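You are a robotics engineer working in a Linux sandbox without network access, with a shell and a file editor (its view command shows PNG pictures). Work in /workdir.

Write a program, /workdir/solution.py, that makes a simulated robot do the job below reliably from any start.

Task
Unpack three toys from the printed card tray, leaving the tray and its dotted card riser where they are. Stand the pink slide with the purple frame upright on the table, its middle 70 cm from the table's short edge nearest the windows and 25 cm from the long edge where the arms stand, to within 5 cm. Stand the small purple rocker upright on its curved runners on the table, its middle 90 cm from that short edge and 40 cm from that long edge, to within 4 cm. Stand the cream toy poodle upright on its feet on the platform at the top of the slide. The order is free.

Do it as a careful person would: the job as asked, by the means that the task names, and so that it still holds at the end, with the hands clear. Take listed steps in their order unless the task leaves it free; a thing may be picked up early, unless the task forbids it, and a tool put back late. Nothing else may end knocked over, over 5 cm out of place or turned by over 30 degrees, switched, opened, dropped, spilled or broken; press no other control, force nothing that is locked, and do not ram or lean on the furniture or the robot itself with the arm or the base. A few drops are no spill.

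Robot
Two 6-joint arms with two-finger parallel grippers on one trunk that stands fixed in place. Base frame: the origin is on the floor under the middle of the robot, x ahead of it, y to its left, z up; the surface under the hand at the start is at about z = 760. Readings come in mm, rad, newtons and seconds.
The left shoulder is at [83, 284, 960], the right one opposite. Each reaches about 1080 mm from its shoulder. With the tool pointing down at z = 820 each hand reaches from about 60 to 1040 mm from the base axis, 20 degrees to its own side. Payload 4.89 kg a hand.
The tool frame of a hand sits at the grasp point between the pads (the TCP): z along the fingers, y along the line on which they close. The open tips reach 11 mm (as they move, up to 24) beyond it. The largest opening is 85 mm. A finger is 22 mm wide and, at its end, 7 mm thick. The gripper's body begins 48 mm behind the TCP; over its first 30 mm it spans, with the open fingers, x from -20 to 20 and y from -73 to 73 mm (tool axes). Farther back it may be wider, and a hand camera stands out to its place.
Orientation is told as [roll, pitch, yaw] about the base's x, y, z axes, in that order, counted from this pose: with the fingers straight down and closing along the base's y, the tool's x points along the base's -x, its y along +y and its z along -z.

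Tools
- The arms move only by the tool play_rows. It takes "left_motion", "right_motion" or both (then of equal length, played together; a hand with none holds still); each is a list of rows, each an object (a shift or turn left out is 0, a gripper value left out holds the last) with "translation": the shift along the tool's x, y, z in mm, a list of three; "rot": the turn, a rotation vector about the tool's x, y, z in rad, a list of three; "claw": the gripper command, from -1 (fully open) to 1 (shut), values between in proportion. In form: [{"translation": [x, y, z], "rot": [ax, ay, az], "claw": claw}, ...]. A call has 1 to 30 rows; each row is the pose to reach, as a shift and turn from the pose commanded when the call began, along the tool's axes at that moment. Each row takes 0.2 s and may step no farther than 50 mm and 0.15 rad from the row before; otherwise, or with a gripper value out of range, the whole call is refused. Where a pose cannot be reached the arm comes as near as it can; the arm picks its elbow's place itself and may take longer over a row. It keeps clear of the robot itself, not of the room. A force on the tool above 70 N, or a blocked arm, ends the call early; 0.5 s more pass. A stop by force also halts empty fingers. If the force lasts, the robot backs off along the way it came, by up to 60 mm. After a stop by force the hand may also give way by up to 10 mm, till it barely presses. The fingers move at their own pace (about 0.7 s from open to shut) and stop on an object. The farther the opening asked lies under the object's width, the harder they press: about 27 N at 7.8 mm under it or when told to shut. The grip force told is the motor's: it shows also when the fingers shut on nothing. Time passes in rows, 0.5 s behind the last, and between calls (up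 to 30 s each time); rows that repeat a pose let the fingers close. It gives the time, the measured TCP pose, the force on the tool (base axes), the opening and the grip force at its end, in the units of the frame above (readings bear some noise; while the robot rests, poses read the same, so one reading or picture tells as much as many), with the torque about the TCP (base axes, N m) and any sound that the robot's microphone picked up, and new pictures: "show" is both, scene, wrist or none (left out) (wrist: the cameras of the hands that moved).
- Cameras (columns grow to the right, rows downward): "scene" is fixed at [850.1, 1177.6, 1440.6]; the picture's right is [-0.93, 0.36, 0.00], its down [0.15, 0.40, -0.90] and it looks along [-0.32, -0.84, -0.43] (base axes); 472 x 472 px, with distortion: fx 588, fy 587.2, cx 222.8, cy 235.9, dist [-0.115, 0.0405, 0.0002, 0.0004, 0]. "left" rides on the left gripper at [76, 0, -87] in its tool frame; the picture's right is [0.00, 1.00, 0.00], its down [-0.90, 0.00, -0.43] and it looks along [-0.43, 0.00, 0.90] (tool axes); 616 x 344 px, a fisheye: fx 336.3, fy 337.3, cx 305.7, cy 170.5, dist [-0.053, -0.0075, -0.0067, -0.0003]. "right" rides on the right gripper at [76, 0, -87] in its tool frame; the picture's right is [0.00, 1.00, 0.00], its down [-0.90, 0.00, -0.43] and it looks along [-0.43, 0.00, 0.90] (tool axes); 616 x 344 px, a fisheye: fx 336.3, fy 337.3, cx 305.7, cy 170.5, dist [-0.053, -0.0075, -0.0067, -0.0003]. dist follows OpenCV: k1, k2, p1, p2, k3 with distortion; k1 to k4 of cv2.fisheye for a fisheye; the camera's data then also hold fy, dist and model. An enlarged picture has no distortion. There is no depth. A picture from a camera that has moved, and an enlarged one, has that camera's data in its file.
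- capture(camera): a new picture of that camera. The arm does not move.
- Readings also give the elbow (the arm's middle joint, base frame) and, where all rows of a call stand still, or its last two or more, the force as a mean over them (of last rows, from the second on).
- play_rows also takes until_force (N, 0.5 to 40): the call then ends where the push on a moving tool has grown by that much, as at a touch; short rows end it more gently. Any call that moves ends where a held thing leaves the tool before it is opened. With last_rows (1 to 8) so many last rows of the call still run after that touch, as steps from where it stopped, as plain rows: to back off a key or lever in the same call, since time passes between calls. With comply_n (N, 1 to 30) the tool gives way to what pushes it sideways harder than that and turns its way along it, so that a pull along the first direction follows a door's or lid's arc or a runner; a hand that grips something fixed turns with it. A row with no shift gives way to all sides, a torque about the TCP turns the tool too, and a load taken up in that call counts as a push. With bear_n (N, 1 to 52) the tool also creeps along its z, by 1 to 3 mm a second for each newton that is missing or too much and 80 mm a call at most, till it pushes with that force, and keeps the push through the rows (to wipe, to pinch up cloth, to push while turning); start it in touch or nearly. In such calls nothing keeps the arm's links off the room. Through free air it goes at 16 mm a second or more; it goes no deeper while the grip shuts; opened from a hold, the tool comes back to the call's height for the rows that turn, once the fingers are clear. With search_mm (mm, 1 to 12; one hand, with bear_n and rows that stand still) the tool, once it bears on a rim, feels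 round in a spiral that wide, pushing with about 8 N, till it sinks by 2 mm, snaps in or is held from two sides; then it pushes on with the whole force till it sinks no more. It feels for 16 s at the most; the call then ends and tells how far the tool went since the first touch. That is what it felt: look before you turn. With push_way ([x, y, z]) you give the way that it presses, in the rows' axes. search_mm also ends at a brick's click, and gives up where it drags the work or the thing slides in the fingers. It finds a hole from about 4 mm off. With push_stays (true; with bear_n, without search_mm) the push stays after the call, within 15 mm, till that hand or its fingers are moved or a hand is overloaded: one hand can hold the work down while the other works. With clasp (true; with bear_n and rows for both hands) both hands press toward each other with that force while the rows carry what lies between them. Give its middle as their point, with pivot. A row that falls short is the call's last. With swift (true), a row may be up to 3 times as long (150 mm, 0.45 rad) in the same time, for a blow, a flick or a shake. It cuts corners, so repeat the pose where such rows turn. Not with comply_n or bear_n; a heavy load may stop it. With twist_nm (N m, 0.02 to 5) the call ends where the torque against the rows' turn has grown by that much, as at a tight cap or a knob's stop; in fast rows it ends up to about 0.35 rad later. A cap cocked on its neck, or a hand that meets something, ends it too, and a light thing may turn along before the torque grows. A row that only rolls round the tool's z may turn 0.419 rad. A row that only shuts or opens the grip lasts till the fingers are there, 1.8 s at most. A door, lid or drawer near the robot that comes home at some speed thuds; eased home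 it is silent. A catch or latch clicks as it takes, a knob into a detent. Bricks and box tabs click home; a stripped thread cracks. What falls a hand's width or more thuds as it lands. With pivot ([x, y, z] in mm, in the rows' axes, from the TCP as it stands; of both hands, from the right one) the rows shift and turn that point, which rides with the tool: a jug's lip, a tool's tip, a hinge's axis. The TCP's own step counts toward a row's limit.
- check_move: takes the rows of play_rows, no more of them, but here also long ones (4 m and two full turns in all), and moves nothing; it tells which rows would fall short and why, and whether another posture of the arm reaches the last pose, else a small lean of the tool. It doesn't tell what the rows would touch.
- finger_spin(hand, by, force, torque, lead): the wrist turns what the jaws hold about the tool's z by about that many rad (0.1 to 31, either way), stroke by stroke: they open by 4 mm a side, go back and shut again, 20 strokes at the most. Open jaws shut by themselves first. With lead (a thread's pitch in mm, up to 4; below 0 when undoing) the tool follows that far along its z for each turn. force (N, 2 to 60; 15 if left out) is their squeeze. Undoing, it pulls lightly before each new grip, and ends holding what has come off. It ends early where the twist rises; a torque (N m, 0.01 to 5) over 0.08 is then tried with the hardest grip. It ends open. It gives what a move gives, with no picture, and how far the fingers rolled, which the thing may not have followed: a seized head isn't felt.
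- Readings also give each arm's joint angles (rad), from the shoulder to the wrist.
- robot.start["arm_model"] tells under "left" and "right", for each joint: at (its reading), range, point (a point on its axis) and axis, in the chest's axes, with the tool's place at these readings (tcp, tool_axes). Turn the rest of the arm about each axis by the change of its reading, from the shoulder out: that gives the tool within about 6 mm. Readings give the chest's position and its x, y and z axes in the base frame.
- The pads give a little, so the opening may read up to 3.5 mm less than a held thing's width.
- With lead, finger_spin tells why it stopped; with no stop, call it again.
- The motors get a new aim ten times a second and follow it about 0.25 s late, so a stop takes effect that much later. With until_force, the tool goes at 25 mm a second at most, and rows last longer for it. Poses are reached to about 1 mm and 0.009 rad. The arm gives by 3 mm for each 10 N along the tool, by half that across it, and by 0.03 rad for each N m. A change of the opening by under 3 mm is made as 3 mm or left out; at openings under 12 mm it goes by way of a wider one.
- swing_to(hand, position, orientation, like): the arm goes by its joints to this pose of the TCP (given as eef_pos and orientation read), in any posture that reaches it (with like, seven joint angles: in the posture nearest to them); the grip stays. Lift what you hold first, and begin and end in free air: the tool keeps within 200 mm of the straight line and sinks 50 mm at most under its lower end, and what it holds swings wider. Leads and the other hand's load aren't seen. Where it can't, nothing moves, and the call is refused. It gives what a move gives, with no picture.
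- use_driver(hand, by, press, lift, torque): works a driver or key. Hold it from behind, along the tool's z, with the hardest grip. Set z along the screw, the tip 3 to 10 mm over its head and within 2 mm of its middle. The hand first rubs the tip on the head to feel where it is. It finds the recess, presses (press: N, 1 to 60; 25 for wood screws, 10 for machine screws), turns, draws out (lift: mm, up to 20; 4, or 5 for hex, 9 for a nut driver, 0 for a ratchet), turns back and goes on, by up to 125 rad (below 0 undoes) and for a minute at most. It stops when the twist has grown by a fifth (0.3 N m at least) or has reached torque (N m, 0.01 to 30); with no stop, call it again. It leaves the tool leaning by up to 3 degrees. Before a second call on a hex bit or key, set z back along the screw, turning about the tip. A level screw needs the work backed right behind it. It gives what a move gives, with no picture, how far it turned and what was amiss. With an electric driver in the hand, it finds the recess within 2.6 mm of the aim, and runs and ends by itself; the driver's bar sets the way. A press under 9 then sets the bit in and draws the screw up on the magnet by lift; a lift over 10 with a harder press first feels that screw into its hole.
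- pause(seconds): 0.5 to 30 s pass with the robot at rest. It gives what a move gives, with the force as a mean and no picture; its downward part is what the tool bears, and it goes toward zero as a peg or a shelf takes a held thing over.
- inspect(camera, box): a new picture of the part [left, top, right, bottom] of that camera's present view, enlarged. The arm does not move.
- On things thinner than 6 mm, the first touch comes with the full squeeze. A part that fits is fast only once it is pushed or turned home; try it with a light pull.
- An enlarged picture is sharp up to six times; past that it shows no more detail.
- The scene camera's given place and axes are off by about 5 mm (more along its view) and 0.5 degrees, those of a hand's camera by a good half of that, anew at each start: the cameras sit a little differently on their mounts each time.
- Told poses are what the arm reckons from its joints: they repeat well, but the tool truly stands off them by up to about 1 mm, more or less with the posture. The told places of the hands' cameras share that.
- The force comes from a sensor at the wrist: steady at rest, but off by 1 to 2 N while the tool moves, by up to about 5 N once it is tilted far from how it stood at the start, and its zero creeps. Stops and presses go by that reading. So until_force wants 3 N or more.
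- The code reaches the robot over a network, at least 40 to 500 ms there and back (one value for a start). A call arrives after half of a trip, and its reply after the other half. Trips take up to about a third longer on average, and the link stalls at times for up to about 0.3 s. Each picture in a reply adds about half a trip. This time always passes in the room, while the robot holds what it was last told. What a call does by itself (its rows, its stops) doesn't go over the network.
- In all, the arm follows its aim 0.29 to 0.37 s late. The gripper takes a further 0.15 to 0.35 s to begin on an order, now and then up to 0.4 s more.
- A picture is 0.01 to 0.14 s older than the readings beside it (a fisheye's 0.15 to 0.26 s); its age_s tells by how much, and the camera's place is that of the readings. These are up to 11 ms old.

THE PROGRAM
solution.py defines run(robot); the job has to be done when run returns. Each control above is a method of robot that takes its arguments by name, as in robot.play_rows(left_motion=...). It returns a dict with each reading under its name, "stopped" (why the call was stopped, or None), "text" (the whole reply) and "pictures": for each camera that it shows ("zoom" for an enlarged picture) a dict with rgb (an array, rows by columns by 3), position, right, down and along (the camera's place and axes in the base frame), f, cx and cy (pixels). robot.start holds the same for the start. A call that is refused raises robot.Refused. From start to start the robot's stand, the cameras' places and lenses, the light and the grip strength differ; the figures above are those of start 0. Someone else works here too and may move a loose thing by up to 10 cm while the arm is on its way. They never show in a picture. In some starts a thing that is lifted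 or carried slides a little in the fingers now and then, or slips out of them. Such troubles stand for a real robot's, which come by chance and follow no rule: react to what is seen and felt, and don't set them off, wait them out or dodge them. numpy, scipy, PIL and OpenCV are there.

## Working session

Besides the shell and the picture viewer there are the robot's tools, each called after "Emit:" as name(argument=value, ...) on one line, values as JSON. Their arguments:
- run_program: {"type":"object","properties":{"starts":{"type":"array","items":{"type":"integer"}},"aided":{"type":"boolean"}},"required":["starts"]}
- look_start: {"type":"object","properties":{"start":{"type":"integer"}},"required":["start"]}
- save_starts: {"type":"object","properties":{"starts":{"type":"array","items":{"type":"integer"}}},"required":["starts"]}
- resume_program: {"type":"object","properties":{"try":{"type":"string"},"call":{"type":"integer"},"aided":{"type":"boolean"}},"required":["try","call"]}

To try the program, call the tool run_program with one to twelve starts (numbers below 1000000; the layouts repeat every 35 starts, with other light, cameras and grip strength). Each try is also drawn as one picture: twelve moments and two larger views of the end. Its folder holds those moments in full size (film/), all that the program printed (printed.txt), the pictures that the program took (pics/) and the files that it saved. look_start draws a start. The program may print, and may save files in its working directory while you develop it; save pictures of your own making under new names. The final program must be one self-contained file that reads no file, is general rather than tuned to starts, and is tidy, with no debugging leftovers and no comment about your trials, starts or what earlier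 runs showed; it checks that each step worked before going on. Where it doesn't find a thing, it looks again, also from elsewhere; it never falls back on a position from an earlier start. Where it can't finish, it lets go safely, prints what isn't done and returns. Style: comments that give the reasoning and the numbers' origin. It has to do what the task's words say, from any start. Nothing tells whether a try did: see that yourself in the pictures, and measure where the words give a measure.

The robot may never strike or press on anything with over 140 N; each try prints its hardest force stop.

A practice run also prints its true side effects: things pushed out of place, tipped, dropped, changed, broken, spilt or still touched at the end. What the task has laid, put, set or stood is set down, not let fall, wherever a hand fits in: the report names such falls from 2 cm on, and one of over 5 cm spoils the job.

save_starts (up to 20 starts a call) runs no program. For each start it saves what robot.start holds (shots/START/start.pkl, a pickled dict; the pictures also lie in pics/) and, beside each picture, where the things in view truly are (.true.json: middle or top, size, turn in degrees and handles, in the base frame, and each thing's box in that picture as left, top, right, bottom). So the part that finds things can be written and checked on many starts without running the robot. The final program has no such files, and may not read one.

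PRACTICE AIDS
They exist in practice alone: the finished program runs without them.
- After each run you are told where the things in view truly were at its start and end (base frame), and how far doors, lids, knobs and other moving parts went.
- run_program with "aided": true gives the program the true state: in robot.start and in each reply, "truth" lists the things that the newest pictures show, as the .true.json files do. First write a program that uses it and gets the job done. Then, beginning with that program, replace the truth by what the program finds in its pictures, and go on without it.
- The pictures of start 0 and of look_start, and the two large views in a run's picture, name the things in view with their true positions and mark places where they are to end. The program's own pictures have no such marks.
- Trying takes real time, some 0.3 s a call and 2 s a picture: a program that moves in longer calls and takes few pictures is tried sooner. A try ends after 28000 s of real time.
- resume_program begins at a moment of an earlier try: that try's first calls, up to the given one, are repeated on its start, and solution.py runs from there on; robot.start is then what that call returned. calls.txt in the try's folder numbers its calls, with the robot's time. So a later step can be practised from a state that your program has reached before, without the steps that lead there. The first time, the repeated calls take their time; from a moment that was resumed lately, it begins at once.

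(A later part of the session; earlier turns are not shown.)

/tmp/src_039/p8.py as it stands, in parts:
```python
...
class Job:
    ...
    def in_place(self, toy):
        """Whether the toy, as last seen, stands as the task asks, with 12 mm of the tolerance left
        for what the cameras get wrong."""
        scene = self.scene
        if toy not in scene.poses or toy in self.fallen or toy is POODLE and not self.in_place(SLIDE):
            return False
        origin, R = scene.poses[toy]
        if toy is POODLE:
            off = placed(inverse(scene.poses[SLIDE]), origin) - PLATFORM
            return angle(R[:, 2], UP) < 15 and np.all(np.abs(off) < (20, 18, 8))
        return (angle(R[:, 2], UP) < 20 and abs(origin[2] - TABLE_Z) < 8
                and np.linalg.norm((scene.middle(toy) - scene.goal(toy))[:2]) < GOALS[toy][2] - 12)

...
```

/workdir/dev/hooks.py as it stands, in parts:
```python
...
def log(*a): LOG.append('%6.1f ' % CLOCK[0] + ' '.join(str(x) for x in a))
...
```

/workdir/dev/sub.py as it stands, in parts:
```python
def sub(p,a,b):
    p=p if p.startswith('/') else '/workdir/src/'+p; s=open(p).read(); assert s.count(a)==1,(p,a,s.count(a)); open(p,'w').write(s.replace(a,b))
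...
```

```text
truly, at the start (base frame, mm): toy rocker middle [260.0, 120.0, 809.0], turned 72.0 degrees; marble table centre top [680.0, 110.0, 760.0], turned 90.0 degrees; toy slide middle [388.0, 148.0, 794.0], turned 72.0 degrees; marble table window end top [600.0, -430.0, 760.0], turned 90.0 degrees; toy poodle middle [278.0, 186.0, 811.0], turned -80.0 degrees; slide platform top [390.0, 211.0, 794.0], turned 72.0 degrees; tray front tab middle [573.0, 452.0, 774.0], turned to 38.0 degrees (shut 0.0, open 85.0); cut plastic tie middle [511.0, 371.0, 765.0], turned 90.0 degrees; tray side flap middle [450.0, 500.0, 792.0], turned to 41.0 degrees (shut 0.0, open 85.0); cut plastic tie middle [443.0, 440.0, 765.0], turned 90.0 degrees; cut plastic tie middle [423.0, 409.0, 765.0], turned 90.0 degrees; cut plastic tie middle [429.0, 374.0, 765.0], turned 90.0 degrees; big doll head middle [746.0, 372.0, 775.0], turned to -0.0 degrees (shut 0.0, open 50.0); cut plastic tie middle [418.0, 347.0, 765.0], turned 90.0 degrees; tray front flap middle [513.0, 219.0, 771.0], turned to 14.0 degrees (shut 0.0, open 85.0); tray corner tab middle [314.0, 524.0, 817.0], turned to 30.0 degrees (shut 0.0, open 85.0)
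truly, at the end (base frame, mm): toy rocker middle [644.0, -2.0, 783.0], turned 61.0 degrees; marble table centre top [680.0, 110.0, 760.0], turned 90.0 degrees; toy slide middle [493.0, -205.0, 829.0], turned 45.0 degrees; marble table window end top [600.0, -430.0, 760.0], turned 90.0 degrees; toy poodle middle [536.0, -160.0, 865.0], turned -135.0 degrees; slide platform top [535.0, -162.0, 847.0], turned 45.0 degrees; blue dress doll head middle [623.0, -400.0, 774.0], turned to 0.9 degrees (shut 0.0, open 50.0); blue dress doll left arm middle [659.0, -384.0, 769.0], turned to -18.9 degrees (shut 0.0, open 170.0); blue dress doll left hair lock middle [643.0, -386.0, 762.0], turned to 0.0 degrees (shut 0.0, open 80.0); blue dress doll left hair lock end middle [663.0, -380.0, 763.0], turned to -0.0 degrees (shut 0.0, open 130.0); blue dress doll left leg middle [697.0, -392.0, 784.0], turned to 37.0 degrees (shut 0.0, open 90.0); blue dress doll middle [660.0, -400.0, 773.0], turned 90.0 degrees; blue dress doll right leg middle [696.0, -408.0, 785.0], turned to 39.0 degrees (shut 0.0, open 90.0); blue dress doll right arm middle [659.0, -416.0, 769.0], turned to -18.7 degrees (shut 0.0, open 170.0); blue dress doll right hair lock middle [643.0, -420.0, 762.0], turned to -0.0 degrees (shut 0.0, open 80.0); blue dress doll right hair lock end middle [665.0, -434.0, 763.0], turned to 0.0 degrees (shut 0.0, open 130.0)
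truly, parts that move: tray front tab turns from 0 (shut) to 85 (open) degrees: 38 at the start, 38 to 38 on the way, 38 at the end; tray side flap turns from 0 (shut) to 85 (open) degrees: 41 at the start, 41 to 41.1 on the way, 41.1 at the end; big doll head turns from 0 (shut) to 50 (open) degrees: -0 at the start, -0 to -0 on the way, -0 at the end; tray front flap turns from 0 (shut) to 85 (open) degrees: 14 at the start, 14 to 14 on the way, 14 at the end; tray corner tab turns from 0 (shut) to 85 (open) degrees: 30 at the start, 30 to 30 on the way, 30 at the end; blue dress doll left arm turns from 0 (shut) to 170 (open) degrees: -18.9 at the start, -18.9 to -18.9 on the way, -18.9 at the end; blue dress doll left hair lock end turns from 0 (shut) to 130 (open) degrees: -0 at the start, -0 to -0 on the way, -0 at the end; blue dress doll left hair lock turns from 0 (shut) to 80 (open) degrees: 0 at the start, 0 to 0 on the way, 0 at the end
All three toys stand where they should.

start 606: the program ran to its end; ended at 479 s after 256 calls; force stops 0; side effects: none; picture: runs/039_start606/film.png
truly, at the start (base frame, mm): toy rocker middle [260.0, 70.0, 809.0], turned 72.0 degrees; marble table centre top [680.0, 60.0, 760.0], turned 90.0 degrees; toy slide middle [388.0, 98.0, 794.0], turned 72.0 degrees; marble table window end top [600.0, -480.0, 760.0], turned 90.0 degrees; toy poodle middle [278.0, 136.0, 811.0], turned -80.0 degrees; slide platform top [390.0, 161.0, 794.0], turned 72.0 degrees; tray front tab middle [573.0, 402.0, 774.0], turned to 38.0 degrees (shut 0.0, open 85.0); big doll head middle [746.0, 322.0, 775.0], turned to -0.0 degrees (shut 0.0, open 50.0); tray front flap middle [513.0, 169.0, 771.0], turned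 to 14.0 degrees (shut 0.0, open 85.0); tray side flap middle [450.0, 450.0, 792.0], turned to 41.0 degrees (shut 0.0, open 85.0); red dress doll head middle [873.0, 220.0, 870.0], turned to 0.3 degrees (shut 0.0, open 50.0); cut plastic tie middle [429.0, 324.0, 765.0], turned 90.0 degrees; cut plastic tie middle [443.0, 390.0, 765.0], turned 90.0 degrees; blue dress doll head middle [623.0, -450.0, 774.0], turned to 0.9 degrees (shut 0.0, open 50.0); blue dress doll left leg middle [697.0, -442.0, 784.0], turned to 37.0 degrees (shut 0.0, open 90.0); blue dress doll left arm middle [659.0, -434.0, 769.0], turned to -18.9 degrees (shut 0.0, open 170.0)
truly, at the end (base frame, mm): toy rocker middle [650.0, -46.0, 783.0], turned 61.0 degrees; marble table centre top [680.0, 60.0, 760.0], turned 90.0 degrees; toy slide middle [497.0, -249.0, 829.0], turned 45.0 degrees; marble table window end top [600.0, -480.0, 760.0], turned 90.0 degrees; toy poodle middle [541.0, -207.0, 865.0], turned -136.0 degrees; slide platform top [540.0, -206.0, 847.0], turned 45.0 degrees; blue dress doll head middle [623.0, -450.0, 774.0], turned to 0.9 degrees (shut 0.0, open 50.0); blue dress doll left arm middle [659.0, -434.0, 769.0], turned to -18.9 degrees (shut 0.0, open 170.0); blue dress doll left hair lock middle [643.0, -436.0, 762.0], turned to 0.0 degrees (shut 0.0, open 80.0); blue dress doll left hair lock end middle [663.0, -430.0, 763.0], turned to -0.0 degrees (shut 0.0, open 130.0); blue dress doll left leg middle [697.0, -442.0, 784.0], turned to 37.0 degrees (shut 0.0, open 90.0); blue dress doll middle [660.0, -450.0, 773.0], turned 90.0 degrees; blue dress doll right leg middle [696.0, -458.0, 785.0], turned to 39.0 degrees (shut 0.0, open 90.0); blue dress doll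 right arm middle [659.0, -466.0, 769.0], turned to -18.7 degrees (shut 0.0, open 170.0); blue dress doll right hair lock middle [643.0, -470.0, 762.0], turned to -0.0 degrees (shut 0.0, open 80.0); blue dress doll right hair lock end middle [665.0, -484.0, 763.0], turned to 0.0 degrees (shut 0.0, open 130.0)
truly, parts that move: tray front tab turns from 0 (shut) to 85 (open) degrees: 38 at the start, 38 to 38 on the way, 38 at the end; big doll head turns from 0 (shut) to 50 (open) degrees: -0 at the start, -0 to -0 on the way, -0 at the end; tray front flap turns from 0 (shut) to 85 (open) degrees: 14 at the start, 14 to 14 on the way, 14 at the end; tray side flap turns from 0 (shut) to 85 (open) degrees: 41 at the start, 41 to 41.1 on the way, 41.1 at the end; red dress doll head turns from 0 (shut) to 50 (open) degrees: 0.3 at the start, 0.3 to 0.3 on the way, 0.3 at the end; blue dress doll head turns from 0 (shut) to 50 (open) degrees: 0.9 at the start, 0.9 to 0.9 on the way, 0.9 at the end; blue dress doll left leg turns from 0 (shut) to 90 (open) degrees: 37 at the start, 37 to 37 on the way, 37 at the end; blue dress doll left arm turns from 0 (shut) to 170 (open) degrees: -18.9 at the start, -18.9 to -18.9 on the way, -18.9 at the end
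All three toys stand where they should.

start 607: the program ran to its end; ended at 526 s after 292 calls; force stops 0; side effects: none; picture: runs/039_start607/film.png
truly, at the start (base frame, mm): toy rocker middle [310.0, 70.0, 809.0], turned 72.0 degrees; marble table centre top [730.0, 60.0, 760.0], turned 90.0 degrees; toy slide middle [438.0, 98.0, 794.0], turned 72.0 degrees; marble table window end top [650.0, -480.0, 760.0], turned 90.0 degrees; toy poodle middle [328.0, 136.0, 811.0], turned -80.0 degrees; slide platform top [440.0, 161.0, 794.0], turned 72.0 degrees; cut plastic tie middle [468.0, 297.0, 765.0], turned 90.0 degrees; cut plastic tie middle [479.0, 324.0, 765.0], turned 90.0 degrees; printed card tray middle [427.0, 203.0, 808.0], turned 72.0 degrees; tray front flap middle [563.0, 169.0, 771.0], turned to 14.0 degrees (shut 0.0, open 85.0); cut plastic tie middle [473.0, 359.0, 765.0], turned 90.0 degrees; blue dress doll head middle [673.0, -450.0, 774.0], turned to 0.9 degrees (shut 0.0, open 50.0); tray side flap middle [500.0, 450.0, 792.0], turned to 41.0 degrees (shut 0.0, open 85.0); cut plastic tie middle [493.0, 390.0, 765.0], turned 90.0 degrees; blue dress doll left arm middle [709.0, -434.0, 769.0], turned to -18.9 degrees (shut 0.0, open 170.0); cut plastic tie middle [399.0, 370.0, 765.0], turned 90.0 degrees
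truly, at the end (base frame, mm): toy rocker middle [696.0, -52.0, 783.0], turned 45.0 degrees; marble table centre top [730.0, 60.0, 760.0], turned 90.0 degrees; toy slide middle [545.0, -254.0, 829.0], turned 45.0 degrees; marble table window end top [650.0, -480.0, 760.0], turned 90.0 degrees; toy poodle middle [588.0, -211.0, 865.0], turned -135.0 degrees; slide platform top [588.0, -211.0, 847.0], turned 45.0 degrees; blue dress doll head middle [673.0, -450.0, 774.0], turned to 0.9 degrees (shut 0.0, open 50.0); blue dress doll left arm middle [709.0, -434.0, 769.0], turned to -18.9 degrees (shut 0.0, open 170.0); blue dress doll left hair lock middle [693.0, -436.0, 762.0], turned to 0.0 degrees (shut 0.0, open 80.0); blue dress doll left hair lock end middle [713.0, -430.0, 763.0], turned to -0.0 degrees (shut 0.0, open 130.0); blue dress doll left leg middle [747.0, -442.0, 784.0], turned to 37.0 degrees (shut 0.0, open 90.0); blue dress doll middle [710.0, -450.0, 773.0], turned 90.0 degrees; blue dress doll right leg middle [746.0, -458.0, 785.0], turned to 39.0 degrees (shut 0.0, open 90.0); blue dress doll right arm middle [709.0, -466.0, 769.0], turned to -18.7 degrees (shut 0.0, open 170.0); blue dress doll right hair lock middle [693.0, -470.0, 762.0], turned to -0.0 degrees (shut 0.0, open 80.0); blue dress doll right hair lock end middle [715.0, -484.0, 763.0], turned to 0.0 degrees (shut 0.0, open 130.0)
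truly, parts that move: tray front flap turns from 0 (shut) to 85 (open) degrees: 14 at the start, 14 to 14 on the way, 14 at the end; blue dress doll head turns from 0 (shut) to 50 (open) degrees: 0.9 at the start, 0.9 to 0.9 on the way, 0.9 at the end; tray side flap turns from 0 (shut) to 85 (open) degrees: 41 at the start, 41 to 41.1 on the way, 41.1 at the end; blue dress doll left arm turns from 0 (shut) to 170 (open) degrees: -18.9 at the start, -18.9 to -18.9 on the way, -18.9 at the end; blue dress doll left hair lock end turns from 0 (shut) to 130 (open) degrees: -0 at the start, -0 to -0 on the way, -0 at the end; blue dress doll left leg turns from 0 (shut) to 90 (open) degrees: 37 at the start, 37 to 37 on the way, 37 at the end; blue dress doll right leg turns from 0 (shut) to 90 (open) degrees: 39 at the start, 39 to 39 on the way, 39 at the end; blue dress doll right hair lock end turns from 0 (shut) to 130 (open) degrees: 0 at the start, 0 to 0 on the way, 0 at the end
All three toys stand where they should.

start 608: the program ran to its end; ended at 548 s after 305 calls; force stops 0; side effects: none; picture: runs/039_start608/film.png
truly, at the start (base frame, mm): toy rocker middle [360.0, 120.0, 809.0], turned 72.0 degrees; marble table centre top [780.0, 110.0, 760.0], turned 90.0 degrees; toy slide middle [488.0, 148.0, 794.0], turned 72.0 degrees; marble table window end top [700.0, -430.0, 760.0], turned 90.0 degrees; toy poodle middle [378.0, 186.0, 811.0], turned -80.0 degrees; slide platform top [490.0, 211.0, 794.0], turned 72.0 degrees; cut plastic tie middle [518.0, 347.0, 765.0], turned 90.0 degrees; cut plastic tie middle [529.0, 374.0, 765.0], turned 90.0 degrees; printed card tray middle [477.0, 253.0, 808.0], turned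 72.0 degrees; cut plastic tie middle [523.0, 409.0, 765.0], turned 90.0 degrees; tray front flap middle [613.0, 219.0, 771.0], turned to 14.0 degrees (shut 0.0, open 85.0); cut plastic tie middle [449.0, 420.0, 765.0], turned 90.0 degrees; cut plastic tie middle [543.0, 440.0, 765.0], turned 90.0 degrees; tray side flap middle [550.0, 500.0, 792.0], turned to 41.0 degrees (shut 0.0, open 85.0); tray corner tab middle [414.0, 524.0, 817.0], turned to 30.0 degrees (shut 0.0, open 85.0); tray front tab middle [673.0, 452.0, 774.0], turned to 38.0 degrees (shut 0.0, open 85.0)
truly, at the end (base frame, mm): toy rocker middle [738.0, 0.0, 783.0], turned 31.0 degrees; marble table centre top [780.0, 110.0, 760.0], turned 90.0 degrees; toy slide middle [591.0, -202.0, 829.0], turned -45.0 degrees; marble table window end top [700.0, -430.0, 760.0], turned 90.0 degrees; toy poodle middle [634.0, -245.0, 865.0], turned -44.0 degrees; slide platform top [633.0, -245.0, 847.0], turned -45.0 degrees; blue dress doll head middle [723.0, -400.0, 774.0], turned to 0.9 degrees (shut 0.0, open 50.0); blue dress doll left arm middle [759.0, -384.0, 769.0], turned to -18.9 degrees (shut 0.0, open 170.0); blue dress doll left hair lock middle [743.0, -386.0, 762.0], turned to 0.0 degrees (shut 0.0, open 80.0); blue dress doll middle [760.0, -400.0, 773.0], turned 90.0 degrees; blue dress doll left leg middle [797.0, -392.0, 784.0], turned to 37.0 degrees (shut 0.0, open 90.0); blue dress doll left hair lock end middle [763.0, -380.0, 763.0], turned to -0.0 degrees (shut 0.0, open 130.0); blue dress doll right leg middle [796.0, -408.0, 785.0], turned to 39.0 degrees (shut 0.0, open 90.0); blue dress doll right arm middle [759.0, -416.0, 769.0], turned to -18.7 degrees (shut 0.0, open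 170.0); blue dress doll right hair lock middle [743.0, -420.0, 762.0], turned to -0.0 degrees (shut 0.0, open 80.0); blue dress doll right hair lock end middle [765.0, -434.0, 763.0], turned to 0.0 degrees (shut 0.0, open 130.0)
truly, parts that move: tray front flap turns from 0 (shut) to 85 (open) degrees: 14 at the start, 14 to 14 on the way, 14 at the end; tray side flap turns from 0 (shut) to 85 (open) degrees: 41 at the start, 41 to 41.1 on the way, 41.1 at the end; tray corner tab turns from 0 (shut) to 85 (open) degrees: 30 at the start, 30 to 30 on the way, 30 at the end; tray front tab turns from 0 (shut) to 85 (open) degrees: 38 at the start, 38 to 38 on the way, 38 at the end; blue dress doll head turns from 0 (shut) to 50 (open) degrees: 0.9 at the start, 0.9 to 0.9 on the way, 0.9 at the end; blue dress doll left hair lock turns from 0 (shut) to 80 (open) degrees: 0 at the start, 0 to 0 on the way, 0 at the end; blue dress doll left arm turns from 0 (shut) to 170 (open) degrees: -18.9 at the start, -18.9 to -18.9 on the way, -18.9 at the end; blue dress doll left hair lock end turns from 0 (shut) to 130 (open) degrees: -0 at the start, -0 to -0 on the way, -0 at the end
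All three toys stand where they should.

start 609: the program ran to its end; ended at 495 s after 262 calls; force stops 0; side effects: none; picture: runs/039_start609/film.png
truly, at the start (base frame, mm): toy rocker middle [310.0, 120.0, 809.0], turned 72.0 degrees; marble table centre top [730.0, 110.0, 760.0], turned 90.0 degrees; toy slide middle [438.0, 148.0, 794.0], turned 72.0 degrees; marble table window end top [650.0, -430.0, 760.0], turned 90.0 degrees; toy poodle middle [328.0, 186.0, 811.0], turned -80.0 degrees; slide platform top [440.0, 211.0, 794.0], turned 72.0 degrees; cut plastic tie middle [479.0, 374.0, 765.0], turned 90.0 degrees; cut plastic tie middle [468.0, 347.0, 765.0], turned 90.0 degrees; tray side flap middle [500.0, 500.0, 792.0], turned to 41.0 degrees (shut 0.0, open 85.0); cut plastic tie middle [473.0, 409.0, 765.0], turned 90.0 degrees; cut plastic tie middle [493.0, 440.0, 765.0], turned 90.0 degrees; printed card tray middle [427.0, 253.0, 808.0], turned 72.0 degrees; tray corner tab middle [364.0, 524.0, 817.0], turned to 30.0 degrees (shut 0.0, open 85.0); tray front flap middle [563.0, 219.0, 771.0], turned to 14.0 degrees (shut 0.0, open 85.0); cut plastic tie middle [399.0, 420.0, 765.0], turned 90.0 degrees; tray front tab middle [623.0, 452.0, 774.0], turned to 38.0 degrees (shut 0.0, open 85.0)
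truly, at the end (base frame, mm): toy rocker middle [697.0, 1.0, 783.0], turned 30.0 degrees; marble table centre top [730.0, 110.0, 760.0], turned 90.0 degrees; toy slide middle [547.0, -202.0, 829.0], turned 120.0 degrees; marble table window end top [650.0, -430.0, 760.0], turned 90.0 degrees; toy poodle middle [517.0, -148.0, 865.0], turned -59.0 degrees; slide platform top [517.0, -149.0, 847.0], turned 120.0 degrees; blue dress doll head middle [673.0, -400.0, 774.0], turned to 0.9 degrees (shut 0.0, open 50.0); blue dress doll left hair lock middle [693.0, -386.0, 762.0], turned to 0.0 degrees (shut 0.0, open 80.0); blue dress doll left arm middle [709.0, -384.0, 769.0], turned to -18.9 degrees (shut 0.0, open 170.0); blue dress doll left hair lock end middle [713.0, -380.0, 763.0], turned to -0.0 degrees (shut 0.0, open 130.0); blue dress doll middle [710.0, -400.0, 773.0], turned 90.0 degrees; blue dress doll left leg middle [747.0, -392.0, 784.0], turned to 37.0 degrees (shut 0.0, open 90.0); blue dress doll right hair lock middle [693.0, -420.0, 762.0], turned to -0.0 degrees (shut 0.0, open 80.0); blue dress doll right arm middle [709.0, -416.0, 769.0], turned to -18.7 degrees (shut 0.0, open 170.0); blue dress doll right leg middle [746.0, -408.0, 785.0], turned to 39.0 degrees (shut 0.0, open 90.0); blue dress doll right hair lock end middle [715.0, -434.0, 763.0], turned to 0.0 degrees (shut 0.0, open 130.0)
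truly, parts that move: tray side flap turns from 0 (shut) to 85 (open) degrees: 41 at the start, 41 to 41.2 on the way, 41.2 at the end; tray corner tab turns from 0 (shut) to 85 (open) degrees: 30 at the start, 30 to 30 on the way, 30 at the end; tray front flap turns from 0 (shut) to 85 (open) degrees: 14 at the start, 14 to 14 on the way, 14 at the end; tray front tab turns from 0 (shut) to 85 (open) degrees: 38 at the start, 38 to 38 on the way, 38 at the end; blue dress doll head turns from 0 (shut) to 50 (open) degrees: 0.9 at the start, 0.9 to 0.9 on the way, 0.9 at the end; blue dress doll left arm turns from 0 (shut) to 170 (open) degrees: -18.9 at the start, -18.9 to -18.9 on the way, -18.9 at the end; blue dress doll left hair lock turns from 0 (shut) to 80 (open) degrees: 0 at the start, 0 to 0 on the way, 0 at the end; blue dress doll left hair lock end turns from 0 (shut) to 130 (open) degrees: -0 at the start, -0 to -0 on the way, -0 at the end
All three toys stand where they should.

start 610: the program ran to its end; ended at 704 s after 345 calls; force stops 0; side effects: none; picture: runs/039_start610/film.png
truly, at the start (base frame, mm): toy rocker middle [260.0, 120.0, 809.0], turned 72.0 degrees; marble table centre top [680.0, 110.0, 760.0], turned 90.0 degrees; toy slide middle [388.0, 148.0, 794.0], turned 72.0 degrees; marble table window end top [600.0, -430.0, 760.0], turned 90.0 degrees; toy poodle middle [278.0, 186.0, 811.0], turned -80.0 degrees; slide platform top [390.0, 211.0, 794.0], turned 72.0 degrees; red dress doll head middle [873.0, 270.0, 870.0], turned to 0.3 degrees (shut 0.0, open 50.0); big doll head middle [746.0, 372.0, 775.0], turned to -0.0 degrees (shut 0.0, open 50.0); tray front tab middle [573.0,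 452.0, 774.0], turned to 38.0 degrees (shut 0.0, open 85.0); red dress doll right arm middle [895.0, 257.0, 876.0], turned to 45.5 degrees (shut 0.0, open 170.0); red dress doll middle [889.0, 258.0, 858.0], turned 84.0 degrees; big doll left arm middle [814.0, 420.0, 773.0], turned to -2.0 degrees (shut 0.0, open 170.0); red dress doll left arm middle [896.0, 274.0, 849.0], turned to 44.2 degrees (shut 0.0, open 170.0); big doll middle [817.0, 393.0, 775.0], turned 103.0 degrees; big doll right arm middle [827.0, 367.0, 772.0], turned to -4.0 degrees (shut 0.0, open 170.0); cut plastic tie middle [511.0, 371.0, 765.0], turned 90.0 degrees
truly, at the end (base frame, mm): toy rocker middle [640.0, 5.0, 783.0], turned 61.0 degrees; marble table centre top [680.0, 110.0, 760.0], turned 90.0 degrees; toy slide middle [492.0, -198.0, 829.0], turned -45.0 degrees; marble table window end top [600.0, -430.0, 760.0], turned 90.0 degrees; toy poodle middle [534.0, -241.0, 865.0], turned -43.0 degrees; slide platform top [535.0, -241.0, 847.0], turned -45.0 degrees; blue dress doll head middle [623.0, -400.0, 774.0], turned to 0.9 degrees (shut 0.0, open 50.0); blue dress doll left arm middle [659.0, -384.0, 769.0], turned to -18.9 degrees (shut 0.0, open 170.0); blue dress doll left hair lock middle [643.0, -386.0, 762.0], turned to 0.0 degrees (shut 0.0, open 80.0); blue dress doll middle [660.0, -400.0, 773.0], turned 90.0 degrees; blue dress doll left leg middle [697.0, -392.0, 784.0], turned to 37.0 degrees (shut 0.0, open 90.0); blue dress doll left hair lock end middle [663.0, -380.0, 763.0], turned to -0.0 degrees (shut 0.0, open 130.0); blue dress doll right leg middle [696.0, -408.0, 785.0], turned to 39.0 degrees (shut 0.0, open 90.0); blue dress doll right arm middle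 [659.0, -416.0, 769.0], turned to -18.7 degrees (shut 0.0, open 170.0); blue dress doll right hair lock middle [643.0, -420.0, 762.0], turned to -0.0 degrees (shut 0.0, open 80.0); blue dress doll right hair lock end middle [665.0, -434.0, 763.0], turned to 0.0 degrees (shut 0.0, open 130.0)
truly, parts that move: red dress doll head turns from 0 (shut) to 50 (open) degrees: 0.3 at the start, 0.3 to 0.3 on the way, 0.3 at the end; big doll head turns from 0 (shut) to 50 (open) degrees: -0 at the start, -0 to -0 on the way, -0 at the end; tray front tab turns from 0 (shut) to 85 (open) degrees: 38 at the start, 38 to 38 on the way, 38 at the end; red dress doll right arm turns from 0 (shut) to 170 (open) degrees: 45.5 at the start, 45.5 to 45.5 on the way, 45.5 at the end; big doll left arm turns from 0 (shut) to 170 (open) degrees: -2 at the start, -2 to -2 on the way, -2 at the end; red dress doll left arm turns from 0 (shut) to 170 (open) degrees: 44.2 at the start, 44.2 to 44.2 on the way, 44.2 at the end; big doll right arm turns from 0 (shut) to 170 (open) degrees: -4 at the start, -4 to -4 on the way, -4 at the end; blue dress doll head turns from 0 (shut) to 50 (open) degrees: 0.9 at the start, 0.9 to 0.9 on the way, 0.9 at the end
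All three toys stand where they should.
```

```bash
cd /workdir; cp -r src /tmp/src_039; for s in 529 600 607 608 610; do echo "== $s"; grep -v "in_hand.*same\|confirm.*c0\.[012]\|grip \|corner\|tray True" runs/039_start$s/log.txt | cut -c1-135 | uniq -f1 -c | cut -c5-140; done
```

```text
== 529
  1   52.5  identify @0 slide 4 c0.14 [438 148 794] y72 t89
  1   52.5  identify @1 rocker 4 c0.14 [310 119 810] y72 t89
  1   52.5  identify @2 poodle 4 c0.11 [328 186 811] y100 t0
  1   91.0  identify @3 slide 3 c0.14 [437 148 794] y72 t90
  1  107.1 PICK slide site 0 w65.0 y [10.  0.  0.] z [ 0.  9. -5.] x [-0.  5.  9.] c0.0 True
  1  124.7   in_hand @10 CHANGED w 61.2 [ 567 -165  871] y120 t12
  1  124.7   replan [ 535 -231  829] y120 t0
  1  134.2    #75 stop: stopped in row 25 (right hand): the force on the tool change F [-4.1, -0.7, 4.3] at [523.5, -163.4, 832.0]
  1  134.2 SET slide True [ 534 -231  834] y120 t0
  1  166.5  identify @12 slide 3 c0.17 [ 549 -233  829] y116 t0
  1  194.3  identify @13 rocker 3 c0.11 [310 120 810] y72 t90
  1  206.0 PICK rocker site 0 w25.3 y [ 0.  0. 10.] z [ 0. 10.  0.] x [-10.   0.   0.] c0.0 True
  1  222.6    #121 stop: stopped in row 16 (right hand): the force on the tool change F [-0.1, -0.1, 1.1] at [662.3, -75.2, 789.7]
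  1  222.6 SET rocker True [654 -71 778] y60 t89
  1  257.0  identify @19 rocker 3 c0.11 [654 -72 778] y59 t90
  1  273.8 PICK rocker site 1 w42.4 y [10.  0.  0.] z [ 0.  9. -5.] x [-0.  5.  9.] c0.9 True
  1  289.7    #156 stop: stopped in row 15 (right hand): the force on the tool change F [-4.5, 0.0, 3.0] at [703.1, -14.7, 803.8]
  1  289.7 SET rocker True [695  -1 782] y30 t0
  1  318.1  identify @26 rocker 3 c0.11 [695   0 782] y31 t0
  1  345.0  identify @27 poodle 3 c0.19 [328 186 811] y99 t0
  1  354.9  confirm @28 poodle c0.36 [328 187 811] y97 t0
  1  360.7 PICK poodle site 0 w46.0 y [10.  0.  0.] z [  0.  -0. -10.] x [ 0. 10. -0.] c0.4 True
  1  381.2    #200 stop: stopped in row 10 (right hand): the force on the tool change F [0.7, 0.0, 1.7] at [523.3, -178.6, 880.2]
  1  381.2 SET poodle True [ 523 -179  866] y116 t0
  1  413.1  identify @30 poodle 3 c0.13 [ 521 -180  866] y133 t0
  1  442.2  identify @31 slide 3 c0.19 [ 549 -233  829] y116 t0
  1  469.4  identify @32 rocker 3 c0.11 [695   0 782] y31 t0
  1  502.1  identify @33 poodle 3 c0.13 [ 522 -180  866] y133 t0
  1  502.1 end cpu 30
== 600
  1   48.5  identify @0 slide 4 c0.15 [388 149 794] y72 t89
  1   48.5  identify @1 rocker 4 c0.15 [259 118 810] y70 t90
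  1   48.5  identify @2 poodle 4 c0.09 [277 187 811] y100 t0
  1   84.9  identify @3 slide 3 c0.14 [387 149 794] y72 t89
  1  100.0 PICK slide site 0 w65.0 y [10.  0.  0.] z [ 0.  9. -5.] x [-0.  5.  9.] c0.0 True
  1  102.1   in_hand @5 CHANGED w 65.2 [398 145 836] y72 t107
  1  102.1   replan [ 488 -233  792] y60 t89
  1  124.6    #72 stop: stopped in row 14 (right hand): the force on the tool change F [0.2, 0.0, 0.9] at [530.1, -183.2, 828.3]
  1  124.6 SET slide True [ 488 -233  793] y60 t90
  1  146.6  identify @10 slide 3 c0.21 [ 495 -233  792] y59 t89
  1  159.5 PICK slide site 0 w65.0 y [10.  0.  0.] z [ 0.  9. -5.] x [-0.  5.  9.] c0.0 True
  1  161.0   in_hand @12 CHANGED w 66.0 [ 512 -244  832] y59 t132
  1  161.0   replan [ 407 -312  792] y40 t89
  1  165.7    #99 stop: stopped in row 6 (right hand): the held thing left the tool; F [0.0, -0.3, -0.3] at [474.3, -278.2, 880.6]
  1  183.4  identify @14 slide 3 c0.23 [ 460 -310  792] y42 t89
  1  198.1 PICK slide site 0 w65.0 y [10.  0.  0.] z [ 0.  9. -5.] x [-0.  5.  9.] c0.0 True
  1  217.0    #132 stop: stopped in row 4 (right hand): the force on the tool changed F [-0.4, -1.1, 3.2] at [523.8, -267.8, 818.4]
  1  217.0 SET slide True [ 497 -204  831] y-45 t0
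  1  239.1  identify @21 slide 3 c0.27 [ 499 -203  829] y-46 t0
  1  264.9  identify @22 rocker 3 c0.13 [260 120 810] y72 t90
  1  275.4 PICK rocker site 0 w25.3 y [ 0.  0. 10.] z [ 0. 10.  0.] x [-10.   0.   0.] c0.0 True
  1  290.6    #176 stop: stopped in row 16 (right hand): the force on the tool change F [0.2, -0.2, 0.3] at [615.0, -1.3, 790.6]
  1  290.6 SET rocker True [609   6 779] y40 t89
  1  321.4  identify @28 rocker 3 c0.12 [609   6 778] y39 t89
  1  335.9 PICK rocker site 1 w42.4 y [10.  0.  0.] z [ 0.  8. -6.] x [-0.  6.  8.] c0.7 True
  1  337.1   in_hand @30 CHANGED w 42.4 [602  15 785] y39 t74
  1  337.1   replan [650  -5 782] y60 t0
  1  348.5    #212 stop: stopped in row 7 (right hand): the force on the tool changed F [-0.2, -1.5, -0.1] at [669.6, -16.6, 811.6]
  1  348.5 SET rocker True [649  -5 792] y60 t0
  1  373.3  identify @35 rocker 3 c0.12 [650  -2 782] y60 t0
  1  373.3    check: fall short: row 17, 18, 19 (row 17: the arm would meet the other arm; short by 17.0 mm and 0.105 rad; no clear
  1  373.3    no go [ 274.9  253.6 1021.8] -90
  1  385.5    check: fall short: row 18, 19, 20, 21, 22, 23 (row 18: the arm would meet the other arm; short by 6.0 mm and 0.105 ra
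  1  385.5    no go [ 228.3  232.5 1021.8] -45
  1  389.8  identify @36 poodle 3 c0.10 [277 187 811] y100 t0
  1  401.2 PICK poodle site 0 w46.0 y [10.  0.  0.] z [  0.  -0. -10.] x [ 0. 10. -0.] c0.4 True
  1  423.9    #256 stop: stopped in row 16 (right hand): the force on the tool change F [-0.1, -0.3, 1.0] at [540.5, -246.7, 879.8]
  1  423.9 SET poodle True [ 540 -247  865] y134 t0
  1  451.5  identify @39 poodle 3 c0.17 [ 539 -244  866] y131 t0
  1  472.8  identify @40 slide 3 c0.24 [ 498 -203  829] y-46 t0
  1  498.1  identify @41 rocker 3 c0.12 [650  -2 782] y59 t0
  1  525.0  identify @42 poodle 3 c0.14 [ 540 -244  866] y130 t0
  1  525.0 end cpu 36
== 607
  1   48.6  identify @0 slide 4 c0.14 [438  99 794] y72 t89
  1   48.6  identify @1 rocker 4 c0.12 [310  71 810] y71 t89
  1   48.6  identify @2 poodle 4 c0.08 [328 137 811] y100 t0
  1   86.0  identify @3 slide 3 c0.12 [438  99 794] y72 t89
  1  101.3 PICK slide site 0 w65.0 y [10.  0.  0.] z [ 0.  9. -5.] x [-0.  5.  9.] c0.0 True
  1  127.1    #75 stop: stopped in row 4 (right hand): the force on the tool changed F [-1.5, 1.0, -0.8] at [608.6, -225.8, 817.0]
  1  127.1 SET slide True [ 545 -253  829] y45 t0
  1  154.8  identify @12 slide 3 c0.14 [ 545 -254  829] y45 t0
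  1  181.2  identify @13 rocker 3 c0.11 [310  70 810] y72 t90
  1  192.4 PICK rocker site 0 w25.3 y [ 0.  0. 10.] z [ 0. 10.  0.] x [-10.   0.   0.] c0.0 True
  1  207.5    #120 stop: stopped in row 17 (right hand): the force on the tool change F [0.2, 0.3, 0.7] at [660.8, -49.3, 789.4]
  1  207.5 SET rocker True [655 -42 777] y40 t89
  1  239.0  identify @19 rocker 3 c0.11 [654 -43 778] y39 t89
  1  248.7  confirm @20 rocker c0.61 NONE
  1  248.7 PICK rocker site 1 w42.4 y [10.  0.  0.] z [ 0.  8. -6.] x [-0.  6.  8.] c0.7 False
  1  270.9  identify @21 rocker 3 c1.12 [599 -58 778] y40 t89
  1  298.1  identify @22 slide 3 c0.16 [ 545 -253  829] y45 t0
  1  313.6 PICK rocker site 1 w42.4 y [10.  0.  0.] z [ 0.  8. -6.] x [-0.  6.  8.] c0.7 True
  1  328.1    #188 stop: stopped in row 13 (right hand): the force on the tool change F [-1.3, 1.4, 0.1] at [705.3, -63.4, 808.1]
  1  328.1 SET rocker True [695 -53 784] y45 t0
  1  354.3  identify @29 rocker 3 c0.09 [696 -51 782] y46 t0
  1  379.9  identify @30 poodle 3 c0.13 [328 137 811] y100 t0
  1  395.0 PICK poodle site 0 w46.0 y [10.  0.  0.] z [  0.  -0. -10.] x [ 0. 10. -0.] c0.4 True
  1  416.9    #233 stop: stopped in row 13 (right hand): the force on the tool change F [0.3, 0.6, 0.3] at [588.6, -211.3, 879.6]
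  1  416.9 SET poodle True [ 589 -211  865] y44 t0
  1  440.7  identify @33 poodle 3 c0.18 [ 589 -211  866] y46 t0
  1  468.7  identify @34 slide 3 c0.15 [ 545 -252  829] y44 t0
  1  494.5  identify @35 rocker 3 c0.09 [696 -51 782] y46 t0
  1  525.9  identify @36 poodle 3 c0.18 [ 589 -211  866] y46 t0
  1  525.9 end cpu 34
== 608
  1   49.0  identify @0 slide 4 c0.17 [488 150 794] y73 t89
  1   49.0  identify @1 rocker 4 c0.12 [360 119 810] y73 t89
  1   49.0  identify @2 poodle 4 c0.09 [377 187 811] y101 t0
  1   86.6  identify @3 slide 3 c0.23 [487 150 794] y73 t89
  1  100.4 PICK slide site 0 w65.0 y [10.  0.  0.] z [ 0.  9. -5.] x [-0.  5.  9.] c0.0 True
  1  102.8   in_hand @5 CHANGED w 64.7 [499 145 841] y73 t116
  1  102.8   replan [ 582 -192  792] y60 t89
  1  120.1    #70 stop: stopped in row 24 (right hand): the held thing left the tool F [0.1, -1.5, 7.5] at [626.1, -141.6, 847.9]
  1  120.1 SET slide False [ 583 -191  819] y60 t90
  1  147.0  identify @10 slide 3 c0.29 [ 591 -184  792] y53 t90
  1  153.3  confirm @11 slide c0.36 [ 591 -184  792] y53 t90
  1  158.9 PICK slide site 0 w65.0 y [10.  0.  0.] z [ 0.  9. -5.] x [ 0. -5. -9.] c0.0 True
  1  177.9    #104 stop: stopped in row 4 (right hand): the force on the tool changed F [-0.1, -1.7, 2.1] at [618.0, -266.0, 819.2]
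  1  177.9 SET slide True [ 591 -203  831] y-45 t0
  1  208.7  identify @17 slide 3 c0.21 [ 590 -203  829] y-43 t0
  1  234.3  identify @18 rocker 3 c0.11 [360 120 810] y73 t89
  1  244.7 PICK rocker site 0 w25.3 y [ 0.  0. 10.] z [ 0. 10.  0.] x [-10.   0.   0.] c0.0 True
  1  251.8    #146 stop: stopped in row 11 (right hand): the held thing left the tool F [-1.5, -0.4, 0.0] at [577.5, 108.7, 829.8]
  1  282.3  identify @22 rocker 3 c0.19 [530 141 780] y87 t90
  1  290.6    no go [ 512.6  165.  1169.1] 0
  1  311.2  identify @23 poodle 3 c0.19 [378 187 811] y101 t0
  1  326.0 PICK rocker site 1 w42.4 y [10.  0.  0.] z [ 0.  8. -6.] x [ 0. -6. -8.] c0.7 True
  1  343.6    #199 stop: stopped in row 15 (right hand): the force on the tool change F [-0.7, -1.4, 2.9] at [747.8, -12.5, 806.3]
  1  343.6 SET rocker True [741   0 782] y30 t0
  1  374.4  identify @31 rocker 3 c0.11 [738   0 782] y32 t0
  1  399.6  identify @32 poodle 3 c0.14 [378 187 811] y101 t0
  1  408.8  confirm @33 poodle c0.41 [377 187 811] y98 t0
  1  414.3 PICK poodle site 0 w46.0 y [10.  0.  0.] z [  0.  -0. -10.] x [ 0. 10. -0.] c0.4 True
  1  436.9    #245 stop: stopped in row 15 (right hand): the force on the tool change F [-0.9, -1.1, 0.6] at [634.2, -244.2, 880.5]
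  1  436.9 SET poodle True [ 634 -244  866] y137 t0
  1  468.0  identify @35 poodle 3 c0.09 [ 634 -244  866] y136 t0
  1  492.6  identify @36 slide 3 c0.20 [ 592 -201  829] y-45 t0
  1  517.7  identify @37 rocker 3 c0.11 [738   0 782] y32 t0
  1  547.9  identify @38 poodle 3 c0.10 [ 634 -244  866] y136 t0
  1  547.9 end cpu 35
== 610
  1   61.0  identify @0 slide 4 c0.13 [388 149 794] y73 t89
  1   61.0  identify @1 rocker 4 c0.11 [260 119 810] y72 t89
  1   61.0  identify @2 poodle 4 c0.07 [278 186 811] y100 t0
  1  102.7  identify @3 slide 3 c0.13 [388 148 794] y73 t90
  1  118.6 PICK slide site 0 w65.0 y [10.  0.  0.] z [ 0.  9. -5.] x [-0.  5.  9.] c0.0 True
  1  121.2   in_hand @5 CHANGED w 63.6 [407 142 840] y73 t114
  1  121.2   replan [ 482 -229  792] y60 t89
  1  133.8   in_hand @8 CHANGED w 61.9 [547 -92 844] y66 t93
  1  133.8   replan [ 482 -229  792] y40 t89
  1  138.4    #69 stop: stopped in row 12 (right hand): the held thing left the tool F [0.0, 0.2, 0.5] at [531.2, -187.3, 882.6]
  1  161.4  identify @9 slide 3 c0.27 [ 502 -206  792] y20 t89
  1  179.3 PICK slide site 0 w65.0 y [10.  0.  0.] z [ 0.  9. -5.] x [-0.  5.  9.] c0.0 True
  1  182.2   in_hand @11 CHANGED w 65.5 [ 509 -223  834] y20 t122
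  1  182.2   replan [ 402 -229  792] y40 t89
  1  199.0    #99 stop: stopped in row 11 (right hand): the force on the tool change F [0.2, -0.4, 1.4] at [460.8, -200.3, 830.1]
  1  199.0 SET slide True [ 402 -230  796] y40 t89
  1  223.8  identify @14 slide 3 c0.16 [ 402 -229  792] y40 t89
  1  241.2 PICK slide site 0 w65.0 y [10.  0.  0.] z [ 0.  9. -5.] x [-0.  5.  9.] c0.0 True
  1  243.8   in_hand @16 CHANGED w 65.3 [ 416 -245  834] y40 t123
  1  243.8   replan [ 403 -309  792] y40 t89
  1  261.2    #130 stop: stopped in row 13 (right hand): the force on the tool change F [0.9, -0.7, 1.4] at [460.6, -278.9, 828.9]
  1  261.2 SET slide True [ 403 -309  792] y40 t89
  1  285.8  identify @19 slide 3 c0.20 [ 403 -308  792] y40 t90
  1  303.5 PICK slide site 0 w65.0 y [10.  0.  0.] z [ 0.  9. -5.] x [-0.  5.  9.] c0.0 True
  1  326.9    #164 stop: stopped in row 4 (right hand): the force on the tool changed F [0.8, 1.1, -0.2] at [519.4, -262.7, 818.1]
  1  326.9 SET slide True [ 492 -199  830] y-45 t0
  1  332.3    #167 right hand out of reach, approached as far as the arm can: row 2 (row 2: the arm would meet the robot's body; short b
  1  353.0  identify @26 slide 3 c0.21 [ 492 -198  829] y-44 t0
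  1  383.7  identify @27 rocker 3 c0.11 [260 120 810] y73 t89
  1  396.9 PICK rocker site 0 w25.3 y [ 0.  0. 10.] z [ 0. 10.  0.] x [-10.   0.   0.] c0.0 True
  1  414.7    #208 stop: stopped in row 16 (right hand): the force on the tool change F [1.1, -0.5, 1.4] at [605.2, 5.4, 790.3]
  1  414.7 SET rocker True [599  12 778] y40 t89
  1  451.2  identify @33 rocker 3 c0.10 [599  11 778] y40 t89
  1  468.8 PICK rocker site 1 w42.4 y [10.  0.  0.] z [ 0.  8. -6.] x [-0.  6.  8.] c0.7 True
  1  486.9    #243 stop: stopped in row 14 (right hand): the force on the tool change F [2.1, -2.3, 1.8] at [652.6, -4.6, 806.4]
  1  486.9 SET rocker True [640   3 782] y60 t0
  1  517.7  identify @40 rocker 3 c0.11 [640   5 782] y61 t0
  1  517.7    check: fall short: row 17, 18, 19 (row 17: the arm would meet the other arm; short by 16.0 mm and 0.105 rad; no clear
  1  517.7    no go [ 275.2  249.2 1023. ] -90
  1  534.4    check: fall short: row 18, 19, 20, 21, 22, 23 (row 18: the arm would meet the other arm; short by 6.0 mm and 0.122 ra
  1  534.4    no go [ 231.4  228.9 1023. ] -45
  1  540.5  identify @41 poodle 3 c0.15 [278 186 811] y100 t0
  1  554.0 PICK poodle site 0 w46.0 y [10.  0.  0.] z [  0.  -0. -10.] x [ 0. 10. -0.] c0.4 True
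  1  579.3    #287 stop: stopped in row 15 (right hand): the force on the tool change F [1.2, -0.2, 1.1] at [534.4, -240.8, 880.4]
  1  579.3 SET poodle True [ 534 -241  866] y135 t0
  1  611.8  identify @44 poodle 3 c0.11 [ 533 -241  866] y137 t0
  1  641.8  identify @45 slide 3 c0.19 [ 492 -198  829] y-44 t0
  1  672.1  identify @46 rocker 3 c0.11 [641   5 782] y61 t0
  1  703.5  identify @47 poodle 3 c0.11 [ 533 -241  866] y136 t0
  1  703.5 end cpu 40
```

```bash
cd /workdir && python3 - <<'EOF'
import glob, re, numpy as np
# error of the estimated table corner against the five known layouts
errs = []
for f in sorted(glob.glob('runs/0[23]*/log.txt')):
    m = [l for l in open(f) if ' corner ' in l and 'array' in l]
    if not m: continue
    v = re.findall(r'-?\d+\.?\d*', m[-1].split('corner')[1].replace('float64', ''))
    x, y, yaw = float(v[0]), float(v[1]), float(v[3])
    a = np.radians(yaw); R = np.array([[np.cos(a), -np.sin(a)], [np.sin(a), np.cos(a)]])
    g = np.array([x, y]) + R @ [400, 900]
    errs.append((min(np.hypot(g[0] - 650 - dx, g[1] - dy) for dx in (0, 50, 100) for dy in (0, -50)), f.split('/')[1]))
errs.sort(); print(len(errs), 'median', errs[len(errs)//2][0], [(round(e, 1), n) for e, n in errs[-8:]])
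EOF
cd dev && python3 - <<'EOF'
from sub import *
sub('p8.py', 'with 12 mm of the tolerance left', 'with 15 mm of the tolerance left')
sub('p8.py', 'GOALS[toy][2] - 12)', 'GOALS[toy][2] - 15)')
EOF
cd .. && ./build.sh dev
```

```text
67 median 5.0990195135927845 [(np.float64(9.5), '039_start601'), (np.float64(9.8), '039_start608'), (np.float64(9.8), '026_start320'), (np.float64(9.8), '034_start30'), (np.float64(10.1), '039_start610'), (np.float64(10.3), '026_start325'), (np.float64(10.5), '023_start300'), (np.float64(19.2), '034_start590')]
1717 solution.py
```

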